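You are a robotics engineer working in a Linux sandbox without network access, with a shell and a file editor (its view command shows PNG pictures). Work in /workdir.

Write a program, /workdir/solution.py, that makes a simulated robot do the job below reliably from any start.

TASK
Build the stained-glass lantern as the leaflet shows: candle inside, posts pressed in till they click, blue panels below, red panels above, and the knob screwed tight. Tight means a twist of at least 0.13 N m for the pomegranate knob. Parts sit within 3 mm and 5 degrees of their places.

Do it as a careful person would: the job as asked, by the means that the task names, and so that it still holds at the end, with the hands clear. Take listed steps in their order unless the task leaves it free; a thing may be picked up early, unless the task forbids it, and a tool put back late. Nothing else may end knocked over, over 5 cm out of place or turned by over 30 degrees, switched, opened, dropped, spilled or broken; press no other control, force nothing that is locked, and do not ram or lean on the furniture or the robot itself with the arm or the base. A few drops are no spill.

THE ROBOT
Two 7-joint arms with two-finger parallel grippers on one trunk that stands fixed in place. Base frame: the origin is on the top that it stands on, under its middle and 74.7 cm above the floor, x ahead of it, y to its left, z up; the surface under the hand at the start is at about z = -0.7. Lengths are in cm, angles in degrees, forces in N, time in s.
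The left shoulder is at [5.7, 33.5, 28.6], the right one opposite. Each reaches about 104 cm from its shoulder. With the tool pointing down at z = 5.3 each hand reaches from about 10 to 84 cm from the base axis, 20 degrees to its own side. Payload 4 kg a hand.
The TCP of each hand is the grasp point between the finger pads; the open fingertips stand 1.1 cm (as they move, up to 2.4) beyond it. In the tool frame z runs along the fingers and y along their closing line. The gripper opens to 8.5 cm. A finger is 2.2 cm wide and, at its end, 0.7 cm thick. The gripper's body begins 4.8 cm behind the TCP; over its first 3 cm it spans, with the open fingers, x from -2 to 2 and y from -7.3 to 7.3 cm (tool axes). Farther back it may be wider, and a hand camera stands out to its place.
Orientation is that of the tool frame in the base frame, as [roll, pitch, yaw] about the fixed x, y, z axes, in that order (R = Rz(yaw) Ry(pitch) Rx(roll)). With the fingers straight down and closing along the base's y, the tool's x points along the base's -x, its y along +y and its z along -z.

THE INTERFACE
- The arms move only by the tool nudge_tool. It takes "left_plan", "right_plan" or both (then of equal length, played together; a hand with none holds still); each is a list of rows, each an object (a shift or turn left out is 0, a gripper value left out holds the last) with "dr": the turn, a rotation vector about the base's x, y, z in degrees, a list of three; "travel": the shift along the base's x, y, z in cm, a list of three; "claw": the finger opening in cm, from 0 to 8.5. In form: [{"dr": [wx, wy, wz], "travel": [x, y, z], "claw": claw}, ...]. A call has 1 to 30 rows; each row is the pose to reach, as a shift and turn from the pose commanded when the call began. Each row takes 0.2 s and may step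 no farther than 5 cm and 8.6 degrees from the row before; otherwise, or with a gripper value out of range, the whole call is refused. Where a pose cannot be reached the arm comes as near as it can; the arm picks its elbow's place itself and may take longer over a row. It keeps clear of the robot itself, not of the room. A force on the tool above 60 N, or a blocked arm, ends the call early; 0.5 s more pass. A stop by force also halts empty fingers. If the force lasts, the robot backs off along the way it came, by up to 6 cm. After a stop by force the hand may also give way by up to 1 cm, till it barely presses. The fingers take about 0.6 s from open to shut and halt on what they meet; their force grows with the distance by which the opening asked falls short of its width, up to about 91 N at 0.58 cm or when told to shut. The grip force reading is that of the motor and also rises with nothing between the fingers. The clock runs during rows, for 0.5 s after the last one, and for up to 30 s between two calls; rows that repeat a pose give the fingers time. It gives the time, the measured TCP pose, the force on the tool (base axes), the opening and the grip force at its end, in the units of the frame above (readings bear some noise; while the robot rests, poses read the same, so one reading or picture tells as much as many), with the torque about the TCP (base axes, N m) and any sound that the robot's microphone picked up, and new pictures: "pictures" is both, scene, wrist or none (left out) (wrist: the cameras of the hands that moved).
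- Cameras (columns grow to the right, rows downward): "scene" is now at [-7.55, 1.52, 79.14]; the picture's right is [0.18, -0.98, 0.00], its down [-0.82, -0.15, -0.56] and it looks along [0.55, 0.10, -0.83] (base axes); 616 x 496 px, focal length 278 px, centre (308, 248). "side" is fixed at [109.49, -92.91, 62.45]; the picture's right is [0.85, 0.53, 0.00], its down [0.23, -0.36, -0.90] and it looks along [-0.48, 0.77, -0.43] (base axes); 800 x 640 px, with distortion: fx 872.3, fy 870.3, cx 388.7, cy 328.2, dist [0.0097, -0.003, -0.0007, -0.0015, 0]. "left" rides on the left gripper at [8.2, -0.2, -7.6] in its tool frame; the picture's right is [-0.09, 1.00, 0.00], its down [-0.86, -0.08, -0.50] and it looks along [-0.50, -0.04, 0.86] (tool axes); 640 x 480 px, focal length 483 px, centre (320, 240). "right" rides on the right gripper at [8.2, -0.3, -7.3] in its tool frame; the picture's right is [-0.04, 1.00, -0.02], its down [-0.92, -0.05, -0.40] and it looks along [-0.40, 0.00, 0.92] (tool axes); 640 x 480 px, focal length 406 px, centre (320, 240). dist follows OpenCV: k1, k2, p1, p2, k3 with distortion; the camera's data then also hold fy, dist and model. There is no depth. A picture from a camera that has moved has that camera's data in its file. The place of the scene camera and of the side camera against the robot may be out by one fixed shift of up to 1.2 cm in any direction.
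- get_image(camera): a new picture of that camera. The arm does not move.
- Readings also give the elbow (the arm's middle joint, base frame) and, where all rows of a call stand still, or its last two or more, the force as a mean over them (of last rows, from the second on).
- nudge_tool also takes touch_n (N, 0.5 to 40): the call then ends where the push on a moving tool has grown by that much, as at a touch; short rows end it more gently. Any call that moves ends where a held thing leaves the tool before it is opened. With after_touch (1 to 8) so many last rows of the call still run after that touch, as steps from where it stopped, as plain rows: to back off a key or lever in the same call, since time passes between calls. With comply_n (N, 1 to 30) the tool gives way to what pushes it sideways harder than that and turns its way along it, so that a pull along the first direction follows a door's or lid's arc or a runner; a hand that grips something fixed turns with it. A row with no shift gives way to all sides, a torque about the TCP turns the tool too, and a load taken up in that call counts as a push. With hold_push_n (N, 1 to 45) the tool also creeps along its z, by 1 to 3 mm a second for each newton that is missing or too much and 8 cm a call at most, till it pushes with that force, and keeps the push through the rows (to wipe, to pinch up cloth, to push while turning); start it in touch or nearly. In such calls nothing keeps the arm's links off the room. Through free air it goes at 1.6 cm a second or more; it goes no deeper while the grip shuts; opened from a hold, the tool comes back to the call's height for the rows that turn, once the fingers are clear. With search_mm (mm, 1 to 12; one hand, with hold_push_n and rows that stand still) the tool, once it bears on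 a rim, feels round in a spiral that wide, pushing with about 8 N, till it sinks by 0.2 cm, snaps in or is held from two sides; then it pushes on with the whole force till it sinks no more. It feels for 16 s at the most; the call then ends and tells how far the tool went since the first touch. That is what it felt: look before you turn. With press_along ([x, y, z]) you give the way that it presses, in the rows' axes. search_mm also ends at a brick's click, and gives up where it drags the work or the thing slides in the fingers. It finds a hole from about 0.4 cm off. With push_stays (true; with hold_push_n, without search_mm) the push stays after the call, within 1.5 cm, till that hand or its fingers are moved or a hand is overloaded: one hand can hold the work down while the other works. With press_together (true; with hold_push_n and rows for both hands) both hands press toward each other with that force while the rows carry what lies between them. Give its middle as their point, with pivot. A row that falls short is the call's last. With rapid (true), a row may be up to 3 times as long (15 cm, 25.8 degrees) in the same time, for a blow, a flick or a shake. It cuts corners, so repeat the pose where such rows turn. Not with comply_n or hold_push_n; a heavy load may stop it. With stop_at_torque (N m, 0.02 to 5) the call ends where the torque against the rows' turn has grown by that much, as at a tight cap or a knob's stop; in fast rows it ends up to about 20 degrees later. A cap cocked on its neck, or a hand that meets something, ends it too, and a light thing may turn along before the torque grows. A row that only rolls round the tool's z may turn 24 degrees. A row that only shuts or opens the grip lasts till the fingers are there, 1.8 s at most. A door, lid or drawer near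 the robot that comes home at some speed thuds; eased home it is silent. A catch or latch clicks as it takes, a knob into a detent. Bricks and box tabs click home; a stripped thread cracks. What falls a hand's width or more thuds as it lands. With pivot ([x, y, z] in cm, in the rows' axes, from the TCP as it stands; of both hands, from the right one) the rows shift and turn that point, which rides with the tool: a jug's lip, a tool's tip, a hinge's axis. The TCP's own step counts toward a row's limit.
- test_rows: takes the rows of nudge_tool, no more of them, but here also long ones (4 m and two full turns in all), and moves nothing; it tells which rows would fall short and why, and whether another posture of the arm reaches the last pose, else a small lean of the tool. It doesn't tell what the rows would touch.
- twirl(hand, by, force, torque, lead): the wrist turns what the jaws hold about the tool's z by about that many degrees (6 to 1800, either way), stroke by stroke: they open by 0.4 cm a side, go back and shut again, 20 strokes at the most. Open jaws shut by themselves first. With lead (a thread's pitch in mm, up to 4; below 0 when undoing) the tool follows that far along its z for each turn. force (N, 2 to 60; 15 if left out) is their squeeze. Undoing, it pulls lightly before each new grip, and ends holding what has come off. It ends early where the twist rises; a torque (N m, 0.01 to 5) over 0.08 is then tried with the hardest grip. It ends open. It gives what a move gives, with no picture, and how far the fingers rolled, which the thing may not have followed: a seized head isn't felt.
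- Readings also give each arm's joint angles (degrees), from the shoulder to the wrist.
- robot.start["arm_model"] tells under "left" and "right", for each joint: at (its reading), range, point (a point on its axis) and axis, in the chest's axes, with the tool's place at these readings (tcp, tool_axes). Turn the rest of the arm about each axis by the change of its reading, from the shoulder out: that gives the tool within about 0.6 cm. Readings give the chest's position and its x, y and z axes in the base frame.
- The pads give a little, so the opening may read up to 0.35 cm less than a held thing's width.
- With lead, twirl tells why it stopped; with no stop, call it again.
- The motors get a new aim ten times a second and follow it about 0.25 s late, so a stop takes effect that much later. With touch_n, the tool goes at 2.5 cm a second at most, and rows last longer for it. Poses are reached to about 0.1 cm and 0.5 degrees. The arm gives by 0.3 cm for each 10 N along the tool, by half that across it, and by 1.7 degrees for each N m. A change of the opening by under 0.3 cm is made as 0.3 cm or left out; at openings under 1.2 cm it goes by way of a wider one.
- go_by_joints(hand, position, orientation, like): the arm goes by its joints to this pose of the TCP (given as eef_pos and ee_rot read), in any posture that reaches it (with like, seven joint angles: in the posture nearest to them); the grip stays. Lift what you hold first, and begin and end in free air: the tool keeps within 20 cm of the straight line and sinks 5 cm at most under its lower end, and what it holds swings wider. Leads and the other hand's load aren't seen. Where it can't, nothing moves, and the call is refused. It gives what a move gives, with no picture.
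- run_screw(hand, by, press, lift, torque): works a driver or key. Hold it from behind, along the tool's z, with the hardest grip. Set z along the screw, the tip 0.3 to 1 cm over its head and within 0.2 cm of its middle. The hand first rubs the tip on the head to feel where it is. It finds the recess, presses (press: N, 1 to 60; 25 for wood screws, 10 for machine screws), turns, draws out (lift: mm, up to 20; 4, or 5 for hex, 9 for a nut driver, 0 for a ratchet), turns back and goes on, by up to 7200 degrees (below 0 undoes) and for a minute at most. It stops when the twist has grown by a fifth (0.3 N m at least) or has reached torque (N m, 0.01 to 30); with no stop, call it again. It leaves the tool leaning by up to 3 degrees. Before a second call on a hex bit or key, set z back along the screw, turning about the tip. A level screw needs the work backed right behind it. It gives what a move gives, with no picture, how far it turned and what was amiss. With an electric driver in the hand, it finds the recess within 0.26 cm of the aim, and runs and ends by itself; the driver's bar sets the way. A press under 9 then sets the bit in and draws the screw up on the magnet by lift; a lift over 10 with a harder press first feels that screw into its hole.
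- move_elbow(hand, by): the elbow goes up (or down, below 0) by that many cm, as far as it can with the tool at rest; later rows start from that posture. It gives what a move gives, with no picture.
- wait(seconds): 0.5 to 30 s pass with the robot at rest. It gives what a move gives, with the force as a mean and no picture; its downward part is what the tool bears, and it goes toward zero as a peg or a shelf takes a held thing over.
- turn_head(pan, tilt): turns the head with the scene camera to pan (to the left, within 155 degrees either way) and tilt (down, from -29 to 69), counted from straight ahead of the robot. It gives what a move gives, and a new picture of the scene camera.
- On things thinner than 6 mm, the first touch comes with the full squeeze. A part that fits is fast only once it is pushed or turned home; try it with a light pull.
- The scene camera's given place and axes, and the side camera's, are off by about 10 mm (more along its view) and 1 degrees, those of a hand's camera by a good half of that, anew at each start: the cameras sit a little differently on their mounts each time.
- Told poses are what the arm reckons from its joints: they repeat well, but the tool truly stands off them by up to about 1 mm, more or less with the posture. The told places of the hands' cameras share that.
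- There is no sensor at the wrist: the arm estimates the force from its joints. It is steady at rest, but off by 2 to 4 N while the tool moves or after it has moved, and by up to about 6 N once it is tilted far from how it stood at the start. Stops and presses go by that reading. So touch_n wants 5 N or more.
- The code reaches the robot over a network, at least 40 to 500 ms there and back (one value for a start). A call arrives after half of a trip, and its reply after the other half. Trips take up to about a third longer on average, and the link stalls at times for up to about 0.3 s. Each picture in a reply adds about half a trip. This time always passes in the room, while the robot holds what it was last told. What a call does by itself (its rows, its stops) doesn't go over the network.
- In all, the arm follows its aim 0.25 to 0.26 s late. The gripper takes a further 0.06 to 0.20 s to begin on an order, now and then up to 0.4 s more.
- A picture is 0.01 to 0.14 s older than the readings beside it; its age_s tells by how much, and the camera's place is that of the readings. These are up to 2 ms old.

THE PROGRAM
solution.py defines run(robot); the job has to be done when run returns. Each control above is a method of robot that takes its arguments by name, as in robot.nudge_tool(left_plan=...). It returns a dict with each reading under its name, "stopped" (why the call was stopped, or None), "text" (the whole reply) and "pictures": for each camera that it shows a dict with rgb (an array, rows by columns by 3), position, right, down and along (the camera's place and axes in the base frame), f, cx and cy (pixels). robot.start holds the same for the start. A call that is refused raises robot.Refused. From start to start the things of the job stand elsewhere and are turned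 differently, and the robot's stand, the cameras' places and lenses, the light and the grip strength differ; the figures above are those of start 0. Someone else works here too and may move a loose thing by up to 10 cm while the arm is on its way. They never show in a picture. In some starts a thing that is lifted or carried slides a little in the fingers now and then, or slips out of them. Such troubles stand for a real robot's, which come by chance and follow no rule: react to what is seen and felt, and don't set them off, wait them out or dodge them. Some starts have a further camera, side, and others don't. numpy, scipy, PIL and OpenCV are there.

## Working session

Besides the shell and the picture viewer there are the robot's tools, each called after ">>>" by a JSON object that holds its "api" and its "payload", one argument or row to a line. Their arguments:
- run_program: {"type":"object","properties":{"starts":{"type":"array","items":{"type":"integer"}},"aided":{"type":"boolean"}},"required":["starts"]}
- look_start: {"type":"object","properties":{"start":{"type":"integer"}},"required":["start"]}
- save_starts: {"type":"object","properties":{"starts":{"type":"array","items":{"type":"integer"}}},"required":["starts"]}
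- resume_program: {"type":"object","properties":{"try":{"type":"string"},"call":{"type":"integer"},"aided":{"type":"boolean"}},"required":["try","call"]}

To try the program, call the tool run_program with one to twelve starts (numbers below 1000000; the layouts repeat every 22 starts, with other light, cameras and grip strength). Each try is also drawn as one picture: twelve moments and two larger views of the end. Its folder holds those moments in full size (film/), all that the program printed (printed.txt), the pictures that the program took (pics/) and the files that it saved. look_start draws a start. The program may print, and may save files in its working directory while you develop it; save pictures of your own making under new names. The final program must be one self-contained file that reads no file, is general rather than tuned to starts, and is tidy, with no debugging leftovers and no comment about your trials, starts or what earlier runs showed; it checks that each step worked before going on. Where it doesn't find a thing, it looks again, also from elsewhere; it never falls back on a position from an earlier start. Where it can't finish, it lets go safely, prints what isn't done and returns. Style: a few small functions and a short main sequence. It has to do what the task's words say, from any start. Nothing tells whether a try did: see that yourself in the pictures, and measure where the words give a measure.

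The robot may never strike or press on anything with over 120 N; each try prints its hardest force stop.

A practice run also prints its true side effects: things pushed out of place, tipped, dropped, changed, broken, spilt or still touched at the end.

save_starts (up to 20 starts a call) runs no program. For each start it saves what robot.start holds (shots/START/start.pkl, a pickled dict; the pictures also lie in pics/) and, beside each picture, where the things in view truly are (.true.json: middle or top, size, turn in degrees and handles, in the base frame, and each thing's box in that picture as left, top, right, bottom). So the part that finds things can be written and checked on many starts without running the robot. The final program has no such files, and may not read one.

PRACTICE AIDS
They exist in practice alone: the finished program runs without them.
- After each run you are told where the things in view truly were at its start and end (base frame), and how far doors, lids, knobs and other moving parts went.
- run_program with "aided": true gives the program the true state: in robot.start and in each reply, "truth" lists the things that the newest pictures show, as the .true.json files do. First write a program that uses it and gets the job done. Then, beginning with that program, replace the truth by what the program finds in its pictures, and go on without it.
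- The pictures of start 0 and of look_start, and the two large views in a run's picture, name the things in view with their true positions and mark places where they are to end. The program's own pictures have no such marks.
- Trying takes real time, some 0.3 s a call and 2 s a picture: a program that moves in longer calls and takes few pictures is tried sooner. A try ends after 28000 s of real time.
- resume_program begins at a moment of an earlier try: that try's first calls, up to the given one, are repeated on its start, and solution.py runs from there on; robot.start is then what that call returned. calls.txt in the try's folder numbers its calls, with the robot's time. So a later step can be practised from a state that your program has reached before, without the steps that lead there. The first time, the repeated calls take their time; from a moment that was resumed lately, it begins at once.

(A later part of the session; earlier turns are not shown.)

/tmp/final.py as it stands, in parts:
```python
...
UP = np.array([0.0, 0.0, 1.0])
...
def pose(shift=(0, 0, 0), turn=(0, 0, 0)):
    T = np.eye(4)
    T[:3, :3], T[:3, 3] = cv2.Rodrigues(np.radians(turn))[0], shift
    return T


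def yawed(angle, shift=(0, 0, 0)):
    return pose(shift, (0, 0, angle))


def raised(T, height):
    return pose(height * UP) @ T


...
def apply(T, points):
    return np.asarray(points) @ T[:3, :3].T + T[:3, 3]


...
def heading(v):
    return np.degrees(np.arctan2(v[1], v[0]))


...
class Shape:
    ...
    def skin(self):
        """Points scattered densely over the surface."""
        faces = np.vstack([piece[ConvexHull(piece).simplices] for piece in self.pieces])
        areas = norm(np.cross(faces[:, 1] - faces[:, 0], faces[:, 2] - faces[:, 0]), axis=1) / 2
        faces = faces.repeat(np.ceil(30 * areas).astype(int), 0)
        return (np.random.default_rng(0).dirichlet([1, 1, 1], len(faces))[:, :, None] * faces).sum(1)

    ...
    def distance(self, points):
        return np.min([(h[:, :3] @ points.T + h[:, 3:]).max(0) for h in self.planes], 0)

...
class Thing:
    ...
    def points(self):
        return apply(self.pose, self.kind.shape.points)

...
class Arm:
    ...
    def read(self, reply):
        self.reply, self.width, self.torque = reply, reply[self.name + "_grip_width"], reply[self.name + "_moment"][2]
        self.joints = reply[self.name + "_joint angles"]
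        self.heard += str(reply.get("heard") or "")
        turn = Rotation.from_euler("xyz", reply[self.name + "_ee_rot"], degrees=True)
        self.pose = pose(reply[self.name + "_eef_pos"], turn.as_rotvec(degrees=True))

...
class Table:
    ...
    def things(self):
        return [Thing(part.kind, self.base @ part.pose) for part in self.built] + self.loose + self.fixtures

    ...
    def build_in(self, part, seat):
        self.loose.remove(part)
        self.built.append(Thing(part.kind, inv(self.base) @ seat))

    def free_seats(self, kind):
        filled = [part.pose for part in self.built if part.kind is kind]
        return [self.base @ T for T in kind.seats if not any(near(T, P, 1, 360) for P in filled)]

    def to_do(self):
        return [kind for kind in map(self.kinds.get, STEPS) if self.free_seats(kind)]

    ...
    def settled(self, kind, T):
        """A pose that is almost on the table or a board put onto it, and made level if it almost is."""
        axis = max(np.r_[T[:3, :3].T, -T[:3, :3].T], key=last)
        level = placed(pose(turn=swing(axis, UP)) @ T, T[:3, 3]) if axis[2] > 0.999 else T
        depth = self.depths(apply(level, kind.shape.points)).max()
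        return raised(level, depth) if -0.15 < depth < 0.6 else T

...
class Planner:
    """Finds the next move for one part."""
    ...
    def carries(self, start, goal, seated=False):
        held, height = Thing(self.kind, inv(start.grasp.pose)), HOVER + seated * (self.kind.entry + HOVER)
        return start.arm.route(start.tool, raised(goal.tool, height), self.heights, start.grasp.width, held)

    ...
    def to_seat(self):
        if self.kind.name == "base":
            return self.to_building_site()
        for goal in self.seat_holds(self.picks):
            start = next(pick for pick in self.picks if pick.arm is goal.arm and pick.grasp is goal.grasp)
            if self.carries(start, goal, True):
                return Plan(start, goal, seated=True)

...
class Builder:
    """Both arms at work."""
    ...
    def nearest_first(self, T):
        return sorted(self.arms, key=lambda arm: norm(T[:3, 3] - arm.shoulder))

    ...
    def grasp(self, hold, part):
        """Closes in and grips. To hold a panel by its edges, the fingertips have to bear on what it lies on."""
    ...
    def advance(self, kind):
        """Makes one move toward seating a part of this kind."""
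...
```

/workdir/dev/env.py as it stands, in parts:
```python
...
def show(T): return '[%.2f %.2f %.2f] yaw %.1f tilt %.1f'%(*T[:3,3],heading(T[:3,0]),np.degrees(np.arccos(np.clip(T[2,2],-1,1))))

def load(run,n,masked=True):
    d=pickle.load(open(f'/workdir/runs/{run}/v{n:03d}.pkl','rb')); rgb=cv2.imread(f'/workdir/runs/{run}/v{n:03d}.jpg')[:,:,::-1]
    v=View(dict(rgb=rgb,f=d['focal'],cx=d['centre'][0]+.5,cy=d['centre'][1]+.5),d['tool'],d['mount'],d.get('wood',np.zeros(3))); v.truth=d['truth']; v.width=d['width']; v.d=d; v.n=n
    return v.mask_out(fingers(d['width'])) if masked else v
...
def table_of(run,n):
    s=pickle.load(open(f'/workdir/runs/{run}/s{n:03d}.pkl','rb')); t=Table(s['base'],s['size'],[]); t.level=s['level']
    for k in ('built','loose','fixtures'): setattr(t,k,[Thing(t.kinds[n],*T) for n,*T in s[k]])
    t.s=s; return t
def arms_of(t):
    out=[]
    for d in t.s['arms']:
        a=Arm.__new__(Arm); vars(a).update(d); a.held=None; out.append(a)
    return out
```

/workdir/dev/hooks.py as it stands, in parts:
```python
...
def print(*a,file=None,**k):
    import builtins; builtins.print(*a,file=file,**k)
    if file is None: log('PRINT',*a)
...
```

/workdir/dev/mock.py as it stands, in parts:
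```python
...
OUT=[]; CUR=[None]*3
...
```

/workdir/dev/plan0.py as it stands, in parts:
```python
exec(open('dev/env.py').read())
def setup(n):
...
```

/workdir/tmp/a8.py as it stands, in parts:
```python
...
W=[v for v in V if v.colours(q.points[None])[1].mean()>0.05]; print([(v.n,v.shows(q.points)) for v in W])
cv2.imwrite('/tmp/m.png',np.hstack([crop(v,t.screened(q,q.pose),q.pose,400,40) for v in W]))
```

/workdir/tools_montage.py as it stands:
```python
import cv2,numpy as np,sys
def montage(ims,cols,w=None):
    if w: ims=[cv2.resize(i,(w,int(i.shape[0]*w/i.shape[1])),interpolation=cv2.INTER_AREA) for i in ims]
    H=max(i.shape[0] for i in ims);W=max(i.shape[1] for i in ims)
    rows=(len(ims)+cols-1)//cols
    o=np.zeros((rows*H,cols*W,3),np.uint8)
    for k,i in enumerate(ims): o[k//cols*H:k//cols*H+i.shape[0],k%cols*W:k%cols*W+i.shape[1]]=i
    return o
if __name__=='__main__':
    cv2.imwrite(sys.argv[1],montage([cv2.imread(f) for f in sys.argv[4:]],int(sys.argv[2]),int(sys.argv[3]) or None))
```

```bash
cd /workdir; for f in runs/0*/log.txt; do awk -v f=$f '/plan /{p=$0} /left the tool/{split(p,a," "); print substr(f,6,13),a[4],a[5],a[6],a[7], $5,$6,$7}' $f; done; grep -h "TROUBLE in advance" runs/02[3-6]*/log.txt runs/030*/log.txt | cut -c30- | sort | uniq -c | sort -rn; python -c "import numba" ; which gcc cc g++ clang
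```

```text
011_start24/l right grasp [0.00 0.00 [54.42, -29.55, 25.74]
012_start32/l right blue panel SEAT [62.53, -20.13, 10.08]
016_start24/l right blue panel SEAT [46.65, -17.94, 10.63]
018_start24/l right red panel RELAY [35.55, -37.59, 9.51]
018_start24/l right red panel RELAY [35.82, -38.29, 3.47]
019_start36/l     [44.84, -5.63, 3.13]
019_start36/l     [46.13, -5.48, 1.38]
019_start36/l     [46.15, -5.51, 3.39]
020_start30/l right blue panel SEAT [52.61, -26.53, 24.08]
023_start49/l right blue panel SEAT [50.6, -41.57, 11.43]
023_start49/l right red panel SEAT [55.69, -29.83, 10.92]
024_start65/l left frame SEAT grasp [65.94, 7.27, 21.35]
026_start57/l right blue panel SEAT [63.5, -33.13, 9.56]
026_start57/l right red panel SEAT [71.75, -31.24, 16.15]
026_start57/l right red panel SEAT [55.15, -21.39, 9.59]
026_start59/l right blue panel SEAT [56.15, -19.77, 28.62]
026_start83/l right red panel SEAT [49.77, -8.33, 27.15]
026_start83/l left frame SEAT grasp [52.59, 30.51, 5.63]
027_start59/l left knob SEAT grasp [46.84, -0.9, 30.08]
030_start116/ right rail SEAT grasp [48.83, -26.43, 21.6]
030_start116/ right red panel SEAT [64.47, -26.9, 26.37]
030_start118/ right blue panel SEAT [47.08, 3.93, 27.57]
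     22  no blue panel is found where a hand can take it
     17  no rail is found where a hand can take it
     13  the lantern is not where it was
     13  a part slipped from the right hand
     10  no knob is found where a hand can take it
     10  a part slipped from the left hand
      8 e no knob is found where a hand can take it
      8  the candle is not where it was
      7 e no rail is found where a hand can take it
      2  the knob did not come tight
      2  the hand missed the rail
      2  the hand missed the candle
      2  the blue panel is not where it was
      2  no red panel is found where a hand can take it
      1 e the post sits askew in the hand
      1 e the lantern is not where it was
      1 e a part slipped from the right hand
      1  the roof does not sit in its place
      1  the red panel is not where it was
      1  the rail would not go in
      1  the rail sits askew in the hand
      1  the post would not go in
      1  the post is not where it was
      1  the post does not sit in its place
      1  the left arm could not get to [55.  1. 14.]
      1  the hand missed the blue panel
      1  the hand met something on its way to the base
      1  the candle does not sit in its placeTraceback (most recent call last):
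  File "<string>", line 1, in <module>
    import numba
ModuleNotFoundError: No module named 'numba'
which: no gcc in (/usr/local/sbin:/usr/local/bin:/usr/sbin:/usr/bin:/sbin:/bin)
which: no cc in (/usr/local/sbin:/usr/local/bin:/usr/sbin:/usr/bin:/sbin:/bin)
which: no g++ in (/usr/local/sbin:/usr/local/bin:/usr/sbin:/usr/bin:/sbin:/bin)
which: no clang in (/usr/local/sbin:/usr/local/bin:/usr/sbin:/usr/bin:/sbin:/bin)
```

```bash
cd /workdir; cat > dev/drop.py <<'E'
# crude rigid-body drop on a static scene, to make test cases for the planner
def statics(t,without=None):
    P=[];B=[]
    for th in t.things():
        if th is without: continue
        for piece,h in zip(th.kind.shape.pieces,th.kind.shape.planes):
            v=apply(th.pose,piece)
            if th.kind.name=='leaflet':
                v=np.r_[v,v*[1,1,0]+t.level*UP]; P.append(np.unique(ConvexHull(v).equations.round(5),axis=0))
            elif 'board' in th.kind.name or th.kind.name=='base':
                v=np.r_[v,v-3*UP]; P.append(np.unique(ConvexHull(v).equations.round(5),axis=0))
            else: P.append(h@inv(th.pose))
            B.append([v.min(0),v.max(0)])
    P.append(np.array([[0,0,1,-t.level]])); B.append([[-999,-999,-99],[999,999,t.level]])
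    return P,np.array(B)
def body(kind):
    s=kind.shape; p=np.r_[np.vstack(s.pieces),s.points[s.n2.any(1)],s.skin]; p=p[s.distance(p)>-.02]
    _,i=np.unique((p/.45).round(),axis=0,return_index=True); c=s.skin.mean(0); q=(s.skin-c)*.92
    return p[i]-c,c,np.eye(3)*(q**2).sum(1).mean()-q.T@q/len(q)
def cr(a,b): return a[...,[1,2,0]]*b[...,[2,0,1]]-a[...,[2,0,1]]*b[...,[1,2,0]]
def drop(t,part,T,v=(0,0,0),w=(0,0,0),mu=.5,tmax=2.0):
    P,B=statics(t,part); pts,c,I=body(part.kind); Ii=inv(I); x=apply(T,c); R=T[:3,:3].copy(); v=np.array(v,float); w=np.array(w,float)
    dt=6e-4; k=1.2e5; still=0
    for n in range(int(tmax/dt)):
        r=pts@R.T; p=r+x; lo,hi=p.min(0),p.max(0); D=[];N=[];Q=[]
        for j in np.flatnonzero((B[:,0]<hi).all(1)&(B[:,1]>lo).all(1)):
            d=P[j][:,:3]@p.T+P[j][:,3:]; m=d.max(0); i=np.flatnonzero(m<0)
            if len(i): D.append(-m[i]); N.append(P[j][d[:,i].argmax(0),:3]); Q.append(r[i])
        F=np.array([0,0,-981.]); M=np.zeros(3)
        if D:
            D,N,Q=np.concatenate(D),np.vstack(N),np.vstack(Q); u=v+cr(w,Q); un=(u*N).sum(1); ut=u-un[:,None]*N
            wt=D/D.sum(); fn=wt*np.maximum(0,k*D-260*un); s=norm(ut,axis=1)+1e-9
            f=fn[:,None]*N-ut/s[:,None]*np.minimum(mu*fn,wt*600*s)[:,None]; F+=f.sum(0); M=cr(Q,f).sum(0); w*=1-3*dt
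        v+=F*dt; w+=R@Ii@R.T@M*dt; x+=v*dt; R=cv2.Rodrigues(w*dt)[0]@R
        still=still+1 if norm(v)<1.2 and norm(w)<.35 else 0
        if still>120: break
    T=np.eye(4); T[:3,:3]=R; T[:3,3]=x-R@c
    return T
E
cat > dev/mkdrops.py <<'E'
# mkdrops.py seed count -> tmp/drops<seed>.pkl
import sys; A=sys.argv[1:]
exec(open('dev/env.py').read()); exec(open('dev/drop.py').read())
rng=np.random.default_rng(int(A[0])); out=[]
runs=[os.path.basename(r) for r in sorted(glob.glob('runs/02[56]_*')+glob.glob('runs/030_*'))]
S=[]
for r in runs:
    fs=sorted(int(os.path.basename(f)[1:-4]) for f in glob.glob(f'runs/{r}/s[0-9]*.pkl')); seen=set()
    for n in fs:
        s=pickle.load(open(f'runs/{r}/s{n:03d}.pkl','rb'))
        if len(s['built']) not in seen and s['built']: seen.add(len(s['built'])); S.append((r,n))
print(len(S),len(runs))
while len(out)<int(A[1]):
    r,n=S[rng.integers(len(S))]; t=table_of(r,n); b=Builder.__new__(Builder); b.table=t; b.arms=arms_of(t); kind=t.to_do()[0]
    if kind.name in('post','candle') and rng.random()<.6: continue
    parts=[p for p in t.loose if p.kind is kind]
    if not parts: continue
    part=parts[rng.integers(len(parts))]; pl=Planner(b.nearest_first(part.pose),t,part); p=pl.to_seat()
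    if not p: continue
    way=[p.start.tool]+pl.carries(p.start,p.goal,True); low=rng.random()<.3
    if low: T=raised(part.pose,rng.uniform(1.2,3)); v=np.array([0,0,3.])+rng.normal(0,2,3)
    else:
        i=rng.integers(1,min(14,len(way))); T=way[i]@inv(p.start.grasp.pose); v=(way[i]-way[i-1])[:3,3]/.2
    t0=time.time(); E=drop(t,part,T,v,rng.normal(0,1,3)); out.append((r,n,t.loose.index(part),E,low))
    print(len(out)-1,r,n,kind.name,show(T),'->',show(E),'%.1fs'%(time.time()-t0),flush=True)
pickle.dump(out,open(f'tmp/drops{A[0]}.pkl','wb'))
E
export OMP_NUM_THREADS=1 OPENBLAS_NUM_THREADS=1; (timeout 560 python dev/mkdrops.py 0 120 > tmp/mk0.txt &  timeout 560 python dev/mkdrops.py 1 120 > tmp/mk1.txt; wait); head -25 tmp/mk0.txt; wc -l tmp/mk?.txt
```

```text
271 16
0 026_start62 317 rail [37.08 -32.07 1.63] yaw 178.0 tilt 5.5 -> [37.05 -31.85 0.31] yaw 173.6 tilt 19.0 0.1s
1 026_start56 458 red panel [61.71 -38.00 6.35] yaw 102.7 tilt 0.0 -> [57.61 -38.01 1.40] yaw 100.7 tilt 89.7 0.4s
2 026_start60 331 blue panel [48.28 -12.74 11.95] yaw -87.4 tilt 0.0 -> [50.08 -11.27 1.84] yaw -87.4 tilt 90.0 0.1s
3 026_start60 552 red panel [53.97 -12.69 24.05] yaw -136.4 tilt 0.0 -> [46.36 -9.42 1.62] yaw -121.7 tilt 104.1 0.5s
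4 026_start59 186 blue panel [53.02 -13.39 24.07] yaw -99.3 tilt 0.0 -> [57.00 -14.54 1.51] yaw -54.1 tilt 78.1 0.4s
5 025_start48 1012 knob [49.05 -7.74 25.55] yaw -154.0 tilt 0.0 -> [28.45 2.61 1.21] yaw -98.6 tilt 114.9 0.3s
6 026_start62 272 blue panel [59.90 -30.64 22.57] yaw -92.6 tilt 0.0 -> [70.37 -34.67 1.02] yaw -109.5 tilt 108.6 0.1s
7 025_start48 829 red panel [58.03 -36.81 21.81] yaw -106.5 tilt 0.0 -> [54.94 -38.94 1.28] yaw -112.9 tilt 89.5 0.1s
8 030_start111 182 blue panel [65.33 -36.61 5.67] yaw 87.3 tilt 0.0 -> [61.75 -37.14 1.50] yaw 92.8 tilt 90.0 0.1s
9 026_start57 412 rail [43.26 -20.19 2.04] yaw 94.0 tilt 0.0 -> [43.47 -20.03 -0.37] yaw 96.1 tilt 0.4 0.2s
10 026_start64 318 rail [43.45 -37.33 19.66] yaw 119.3 tilt 0.0 -> [47.16 -35.52 0.98] yaw 117.6 tilt 0.4 0.3s
11 026_start60 552 red panel [61.97 -25.00 23.80] yaw -81.7 tilt 0.0 -> [58.72 -28.40 1.84] yaw -100.1 tilt 90.0 0.1s
12 026_start62 443 red panel [52.77 -21.01 22.81] yaw 128.3 tilt 0.0 -> [66.65 -23.38 1.12] yaw 3.9 tilt 102.3 0.3s
13 026_start83 443 red panel [64.90 -34.16 6.56] yaw 68.8 tilt 0.0 -> [68.38 -35.02 1.49] yaw 64.3 tilt 108.3 0.1s
14 026_start62 134 post [48.05 27.32 2.32] yaw 88.6 tilt 0.0 -> [47.44 28.71 2.07] yaw -7.1 tilt 94.9 0.2s
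15 030_start116 477 rail [39.11 -32.84 2.36] yaw 96.7 tilt 0.0 -> [39.10 -32.73 -0.21] yaw 100.5 tilt 0.2 0.1s
16 030_start110 218 blue panel [51.74 -28.21 22.09] yaw -96.7 tilt 0.0 -> [54.25 -25.08 1.25] yaw -92.9 tilt 90.1 0.3s
17 026_start55 510 red panel [56.65 -32.45 5.24] yaw 81.4 tilt 0.0 -> [53.99 -32.08 1.50] yaw 78.5 tilt 105.7 0.1s
18 026_start60 510 red panel [52.01 -5.65 24.18] yaw -110.4 tilt 0.0 -> [55.12 -2.11 0.59] yaw -111.9 tilt 87.8 0.1s
19 025_start48 608 blue panel [53.01 -35.58 5.26] yaw 83.3 tilt 0.0 -> [51.94 -34.57 2.87] yaw 74.7 tilt 33.0 0.1s
20 025_start51 406 blue panel [58.01 -15.55 5.88] yaw 96.9 tilt 0.0 -> [55.54 -16.30 1.36] yaw 100.5 tilt 74.6 0.2s
21 026_start62 205 blue panel [59.90 -30.64 7.31] yaw -92.6 tilt 0.0 -> [60.91 -31.44 2.87] yaw -89.0 tilt 37.6 0.1s
22 026_start83 213 post [42.56 26.13 7.27] yaw 178.1 tilt 0.1 -> [42.31 22.61 1.46] yaw 93.5 tilt 90.2 0.2s
23 026_start56 437 red panel [60.38 -34.32 23.42] yaw 118.5 tilt 0.0 -> [63.00 -33.00 1.27] yaw 100.0 tilt 98.6 0.5s
  121 tmp/mk0.txt
  121 tmp/mk1.txt
  242 total
```

```bash
cd /workdir; ls tmp/drops*.pkl; cat > dev/evdrops.py <<'E'
# evdrops.py seed [indices] : mock recovery of simulated drops
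import sys; A=sys.argv[1:]; sys.argv=['x']
exec(open('dev/mock.py').read()); exec(open('dev/drop.py').read())
_s=Builder.slide
def sl(b,part,*a):
    _s(b,part,*a); part.pose=b.table.settled(part.kind,drop(b.table,part,raised(part.pose,.05),tmax=.6))
Builder.slide=sl
def case(c):
    r,n,i,E,low=c; t=CUR[0]=table_of(r,n); b=Builder.__new__(Builder); b.table=t; b.arms=arms_of(t); part=t.loose[i]; k=part.kind
    for a in b.arms: a.pose=a.home; a.joints=[0]*7; a.reply={}
    part.pose=t.settled(k,E)
    if k.name in('candle','knob'): part.pose=part.pose@yawed(heading(part.pose[2]))
    for p in [p for p in t.loose if p.kind is k and p is not part and k.shape.distance(apply(inv(part.pose),p.points)).min()>.5]:
        t.build_in(p,max(t.free_seats(k),key=lambda T:norm(T[:3,3]-b.nearest_first(p.pose)[0].shoulder)))
    return b,t,part,k
if len(A):
  C=pickle.load(open(f'tmp/drops{A[0]}.pkl','rb'))
  for j in map(int,A[1:] or range(len(C))):
    b,t,part,k=case(C[j]); OUT.clear(); t0=time.time(); s=show(part.pose); res='LOOP'
    if part.pose[0,3]>74 or abs(part.pose[1,3])>65: print(A[0],j,'OFF',k.name,s); continue
    for i in range(8):
        if not t.free_seats(k): res='ok'; break
        try: b.advance(k)
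        except Trouble as e: res='FAIL'; OUT.append(str(e)[:30]); break
    print(A[0],j,res,k.name,s,'|',' '.join(o[:28] for o in OUT)[:200],'%.0fs'%(time.time()-t0),flush=True)
E
export OMP_NUM_THREADS=1 OPENBLAS_NUM_THREADS=1; (python dev/evdrops.py 0 > tmp/ev0.txt 2>&1 &  python dev/evdrops.py 1 > tmp/ev1.txt 2>&1; wait); cat tmp/ev?.txt | awk '{print $3,$4}' | sort | uniq -c
```

```text
tmp/drops0.pkl
tmp/drops1.pkl
     13 FAIL blue
      3 FAIL candle
      9 FAIL post
      5 FAIL rail
      6 FAIL red
      2 LOOP post
     65 ok blue
      5 ok candle
     12 ok frame
      4 ok knob
     14 ok post
     38 ok rail
     44 ok red
     20 ok roof
```

```bash
cd /workdir; grep -hE "FAIL|LOOP" tmp/ev?.txt | sed 's/ is found where.*|//' | cut -c1-150; cat > dev/seedrops.py <<'E'
# seedrops.py seed:index ... : draws simulated drop cases from above and obliquely
import sys; B_=sys.argv[1:]; sys.argv=['x']
exec(open('dev/evdrops.py').read())
ims=[]
for a in B_:
    s,j=a.split(':'); b,t,part,k=case(pickle.load(open(f'tmp/drops{s}.pkl','rb'))[int(j)])
    im=np.full((380,380,3),235,'u1'); c=part.middle; F=[]
    V=pose(turn=(0,12,0))[:3,:3]@pose(turn=(14,0,0))[:3,:3]; P=[];Cc=[]
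    for th in t.things():
        p=apply(th.pose,np.r_[th.kind.shape.skin,th.kind.shape.points]); n=len(th.kind.shape.skin)
        col=np.tile([40,40,230] if th is part else [150,210,220] if 'board' in th.kind.name else [200,200,200] if th in t.fixtures else [220,150,60] if th in t.loose else [70,120,160],(len(p),1))*(.75+.25*np.minimum(1,(p[:,2:]-t.level)/2.)); col[n:]*=.3
        q=(p-c)@V.T; q[n:,2]+=.2; P.append(q); Cc.append(col)
    P,Cc=np.vstack(P),np.vstack(Cc); m=(abs(P[:,:2])<16.5).all(1); P,Cc=P[m],Cc[m]
    P=np.vstack([P+[dx,dy,0] for dx in(-.09,0,.09) for dy in(-.09,0,.09)]); Cc=np.tile(Cc,(9,1)); o=P[:,2].argsort(); u=(190-P[o,:2]*11).astype(int); im[u[:,0],u[:,1]]=Cc[o].clip(0,255)
    cv2.putText(im,a+' '+show(part.pose).replace('yaw ','y').replace('tilt ','t'),(2,14),0,.45,(0,0,0),1); ims.append(im)
cv2.imwrite('/tmp/m.png',montage(ims,5))
E
python dev/seedrops.py $(grep -hE "FAIL (blue|red|rail)" tmp/ev?.txt | awk '{print $1":"$2}')
```

```text
0 14 FAIL post [47.44 28.71 2.08] yaw -7.1 tilt 94.9 | no post is found where a han 0s
0 19 FAIL blue panel [51.94 -34.57 2.88] yaw 74.7 tilt 33.0 | no blue panel is found where 1s
0 21 FAIL blue panel [60.91 -31.44 2.89] yaw -89.0 tilt 37.6 | r no blue panel is found where 1s
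0 36 FAIL candle [41.40 24.94 2.47] yaw 94.4 tilt 89.7 | no candle is found where a h 0s
0 41 FAIL rail [38.94 -5.74 5.73] yaw 80.8 tilt 89.6 | no rail is found where a han 0s
0 54 FAIL blue panel [49.37 -1.25 5.70] yaw -60.7 tilt 121.6 | no blue panel is found where 0s
0 55 FAIL rail [57.15 -12.12 8.30] yaw -112.6 tilt 45.0 | no rail is found where a han 1s
0 60 FAIL post [43.98 19.22 3.12] yaw -163.9 tilt 89.9 | no post is found where a han 0s
0 70 FAIL red panel [58.14 -29.05 3.68] yaw -74.4 tilt 9.3 | no red panel is found where  1s
0 76 FAIL blue panel [49.28 -16.62 0.71] yaw -142.4 tilt 84.3 | relay(r red panel [ 57. -23. no blue panel is found where 3s
0 84 FAIL rail [40.76 -13.37 0.28] yaw 179.7 tilt 0.0 | no rail is found where a han 1s
0 85 FAIL candle [43.18 9.54 0.90] yaw 43.0 tilt 90.0 | no candle is found where a h 0s
0 87 FAIL red panel [63.98 -34.46 3.76] yaw 69.2 tilt 12.3 | no red panel is found where  1s
0 89 FAIL red panel [59.94 -34.56 4.17] yaw 84.9 tilt 37.6 | no red panel is found where  1s
0 91 FAIL red panel [44.63 6.83 9.47] yaw 43.5 tilt 95.9 | no red panel is found where  0s
0 95 FAIL post [52.92 0.90 3.36] yaw -14.9 tilt 102.1 | no post is found where a han 0s
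0 103 FAIL blue panel [58.15 -13.67 2.80] yaw 82.7 tilt 35.6 | relay(r red panel [ 56. -16. no blue panel is found where 3s
0 107 FAIL post [56.34 29.92 2.90] yaw -71.4 tilt 97.2 | relay(l roof [67. 42.]->[30. relay(r frame [66. 26.]->[ 3 no post is found where a han 2s
1 18 LOOP post [50.90 9.05 2.60] yaw -86.7 tilt 90.0 | relay(l post [51.  9.]->[42. relay(l post [42. 36.]->[42. relay(l post [42. 36.]->[42. relay(l 
1 21 FAIL blue panel [52.91 -6.99 0.35] yaw -139.3 tilt 84.2 | relay(r red panel [ 49. -16. no blue panel is found where 5s
1 29 FAIL red panel [57.85 -25.25 4.17] yaw 96.9 tilt 24.7 | no red panel is found where  1s
1 38 FAIL blue panel [47.28 -46.97 3.98] yaw 70.2 tilt 24.3 | relay(r red panel [ 43. -45. no blue panel is found where 4s
1 41 FAIL red panel [55.16 -30.37 1.14] yaw 86.1 tilt 74.8 | SLIDE(r red panel [ 55. -30. SLIDE(r red panel [ 55. -29. SLIDE(r red panel [ 55. -28. SL
1 43 FAIL post [44.90 14.53 2.69] yaw -149.2 tilt 93.5 | relay(l frame [57. 13.]->[58 no post is found where a han 1s
1 46 FAIL rail [47.76 5.31 7.66] yaw -55.5 tilt 51.9 | no rail is found where a han 1s
1 49 FAIL blue panel [61.04 -30.25 3.00] yaw 91.1 tilt 34.1 | relay(r red panel [ 56. -20. no blue panel is found where 4s
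1 53 FAIL blue panel [54.75 -2.75 0.13] yaw -104.2 tilt 89.3 | no blue panel is found where 2s
1 56 FAIL blue panel [54.01 -26.74 4.03] yaw 87.4 tilt 29.0 | no blue panel is found where 1s
1 59 LOOP post [56.90 10.81 3.54] yaw -131.1 tilt 97.6 | relay(l post [57. 11.]->[42. relay(l post [42. 36.]->[42. relay(l post [42. 36.]->[42. relay(
1 60 FAIL blue panel [47.48 -47.31 4.10] yaw 72.6 tilt 17.6 | no blue panel is found where 1s
1 67 FAIL post [58.07 -10.78 3.36] yaw -30.0 tilt 90.0 | no post is found where a han 0s
1 68 FAIL blue panel [60.66 -43.38 2.95] yaw 75.7 tilt 27.0 | relay(r red panel [ 63. -32. no blue panel is found where 4s
1 70 FAIL blue panel [63.77 -24.81 4.67] yaw -81.7 tilt 27.5 | no blue panel is found where 1s
1 79 FAIL post [48.88 11.89 1.43] yaw -151.8 tilt 88.3 | no post is found where a han 0s
1 81 FAIL post [44.71 6.90 3.40] yaw -98.9 tilt 88.7 | no post is found where a han 0s
1 94 FAIL candle [40.42 27.13 1.76] yaw -153.9 tilt 68.9 | no candle is found where a h 0s
1 106 FAIL post [53.44 29.27 2.49] yaw 83.4 tilt 96.9 | no post is found where a han 0s
1 118 FAIL rail [33.17 -38.04 0.53] yaw 101.2 tilt 90.0 | no rail is found where a han 0s
```

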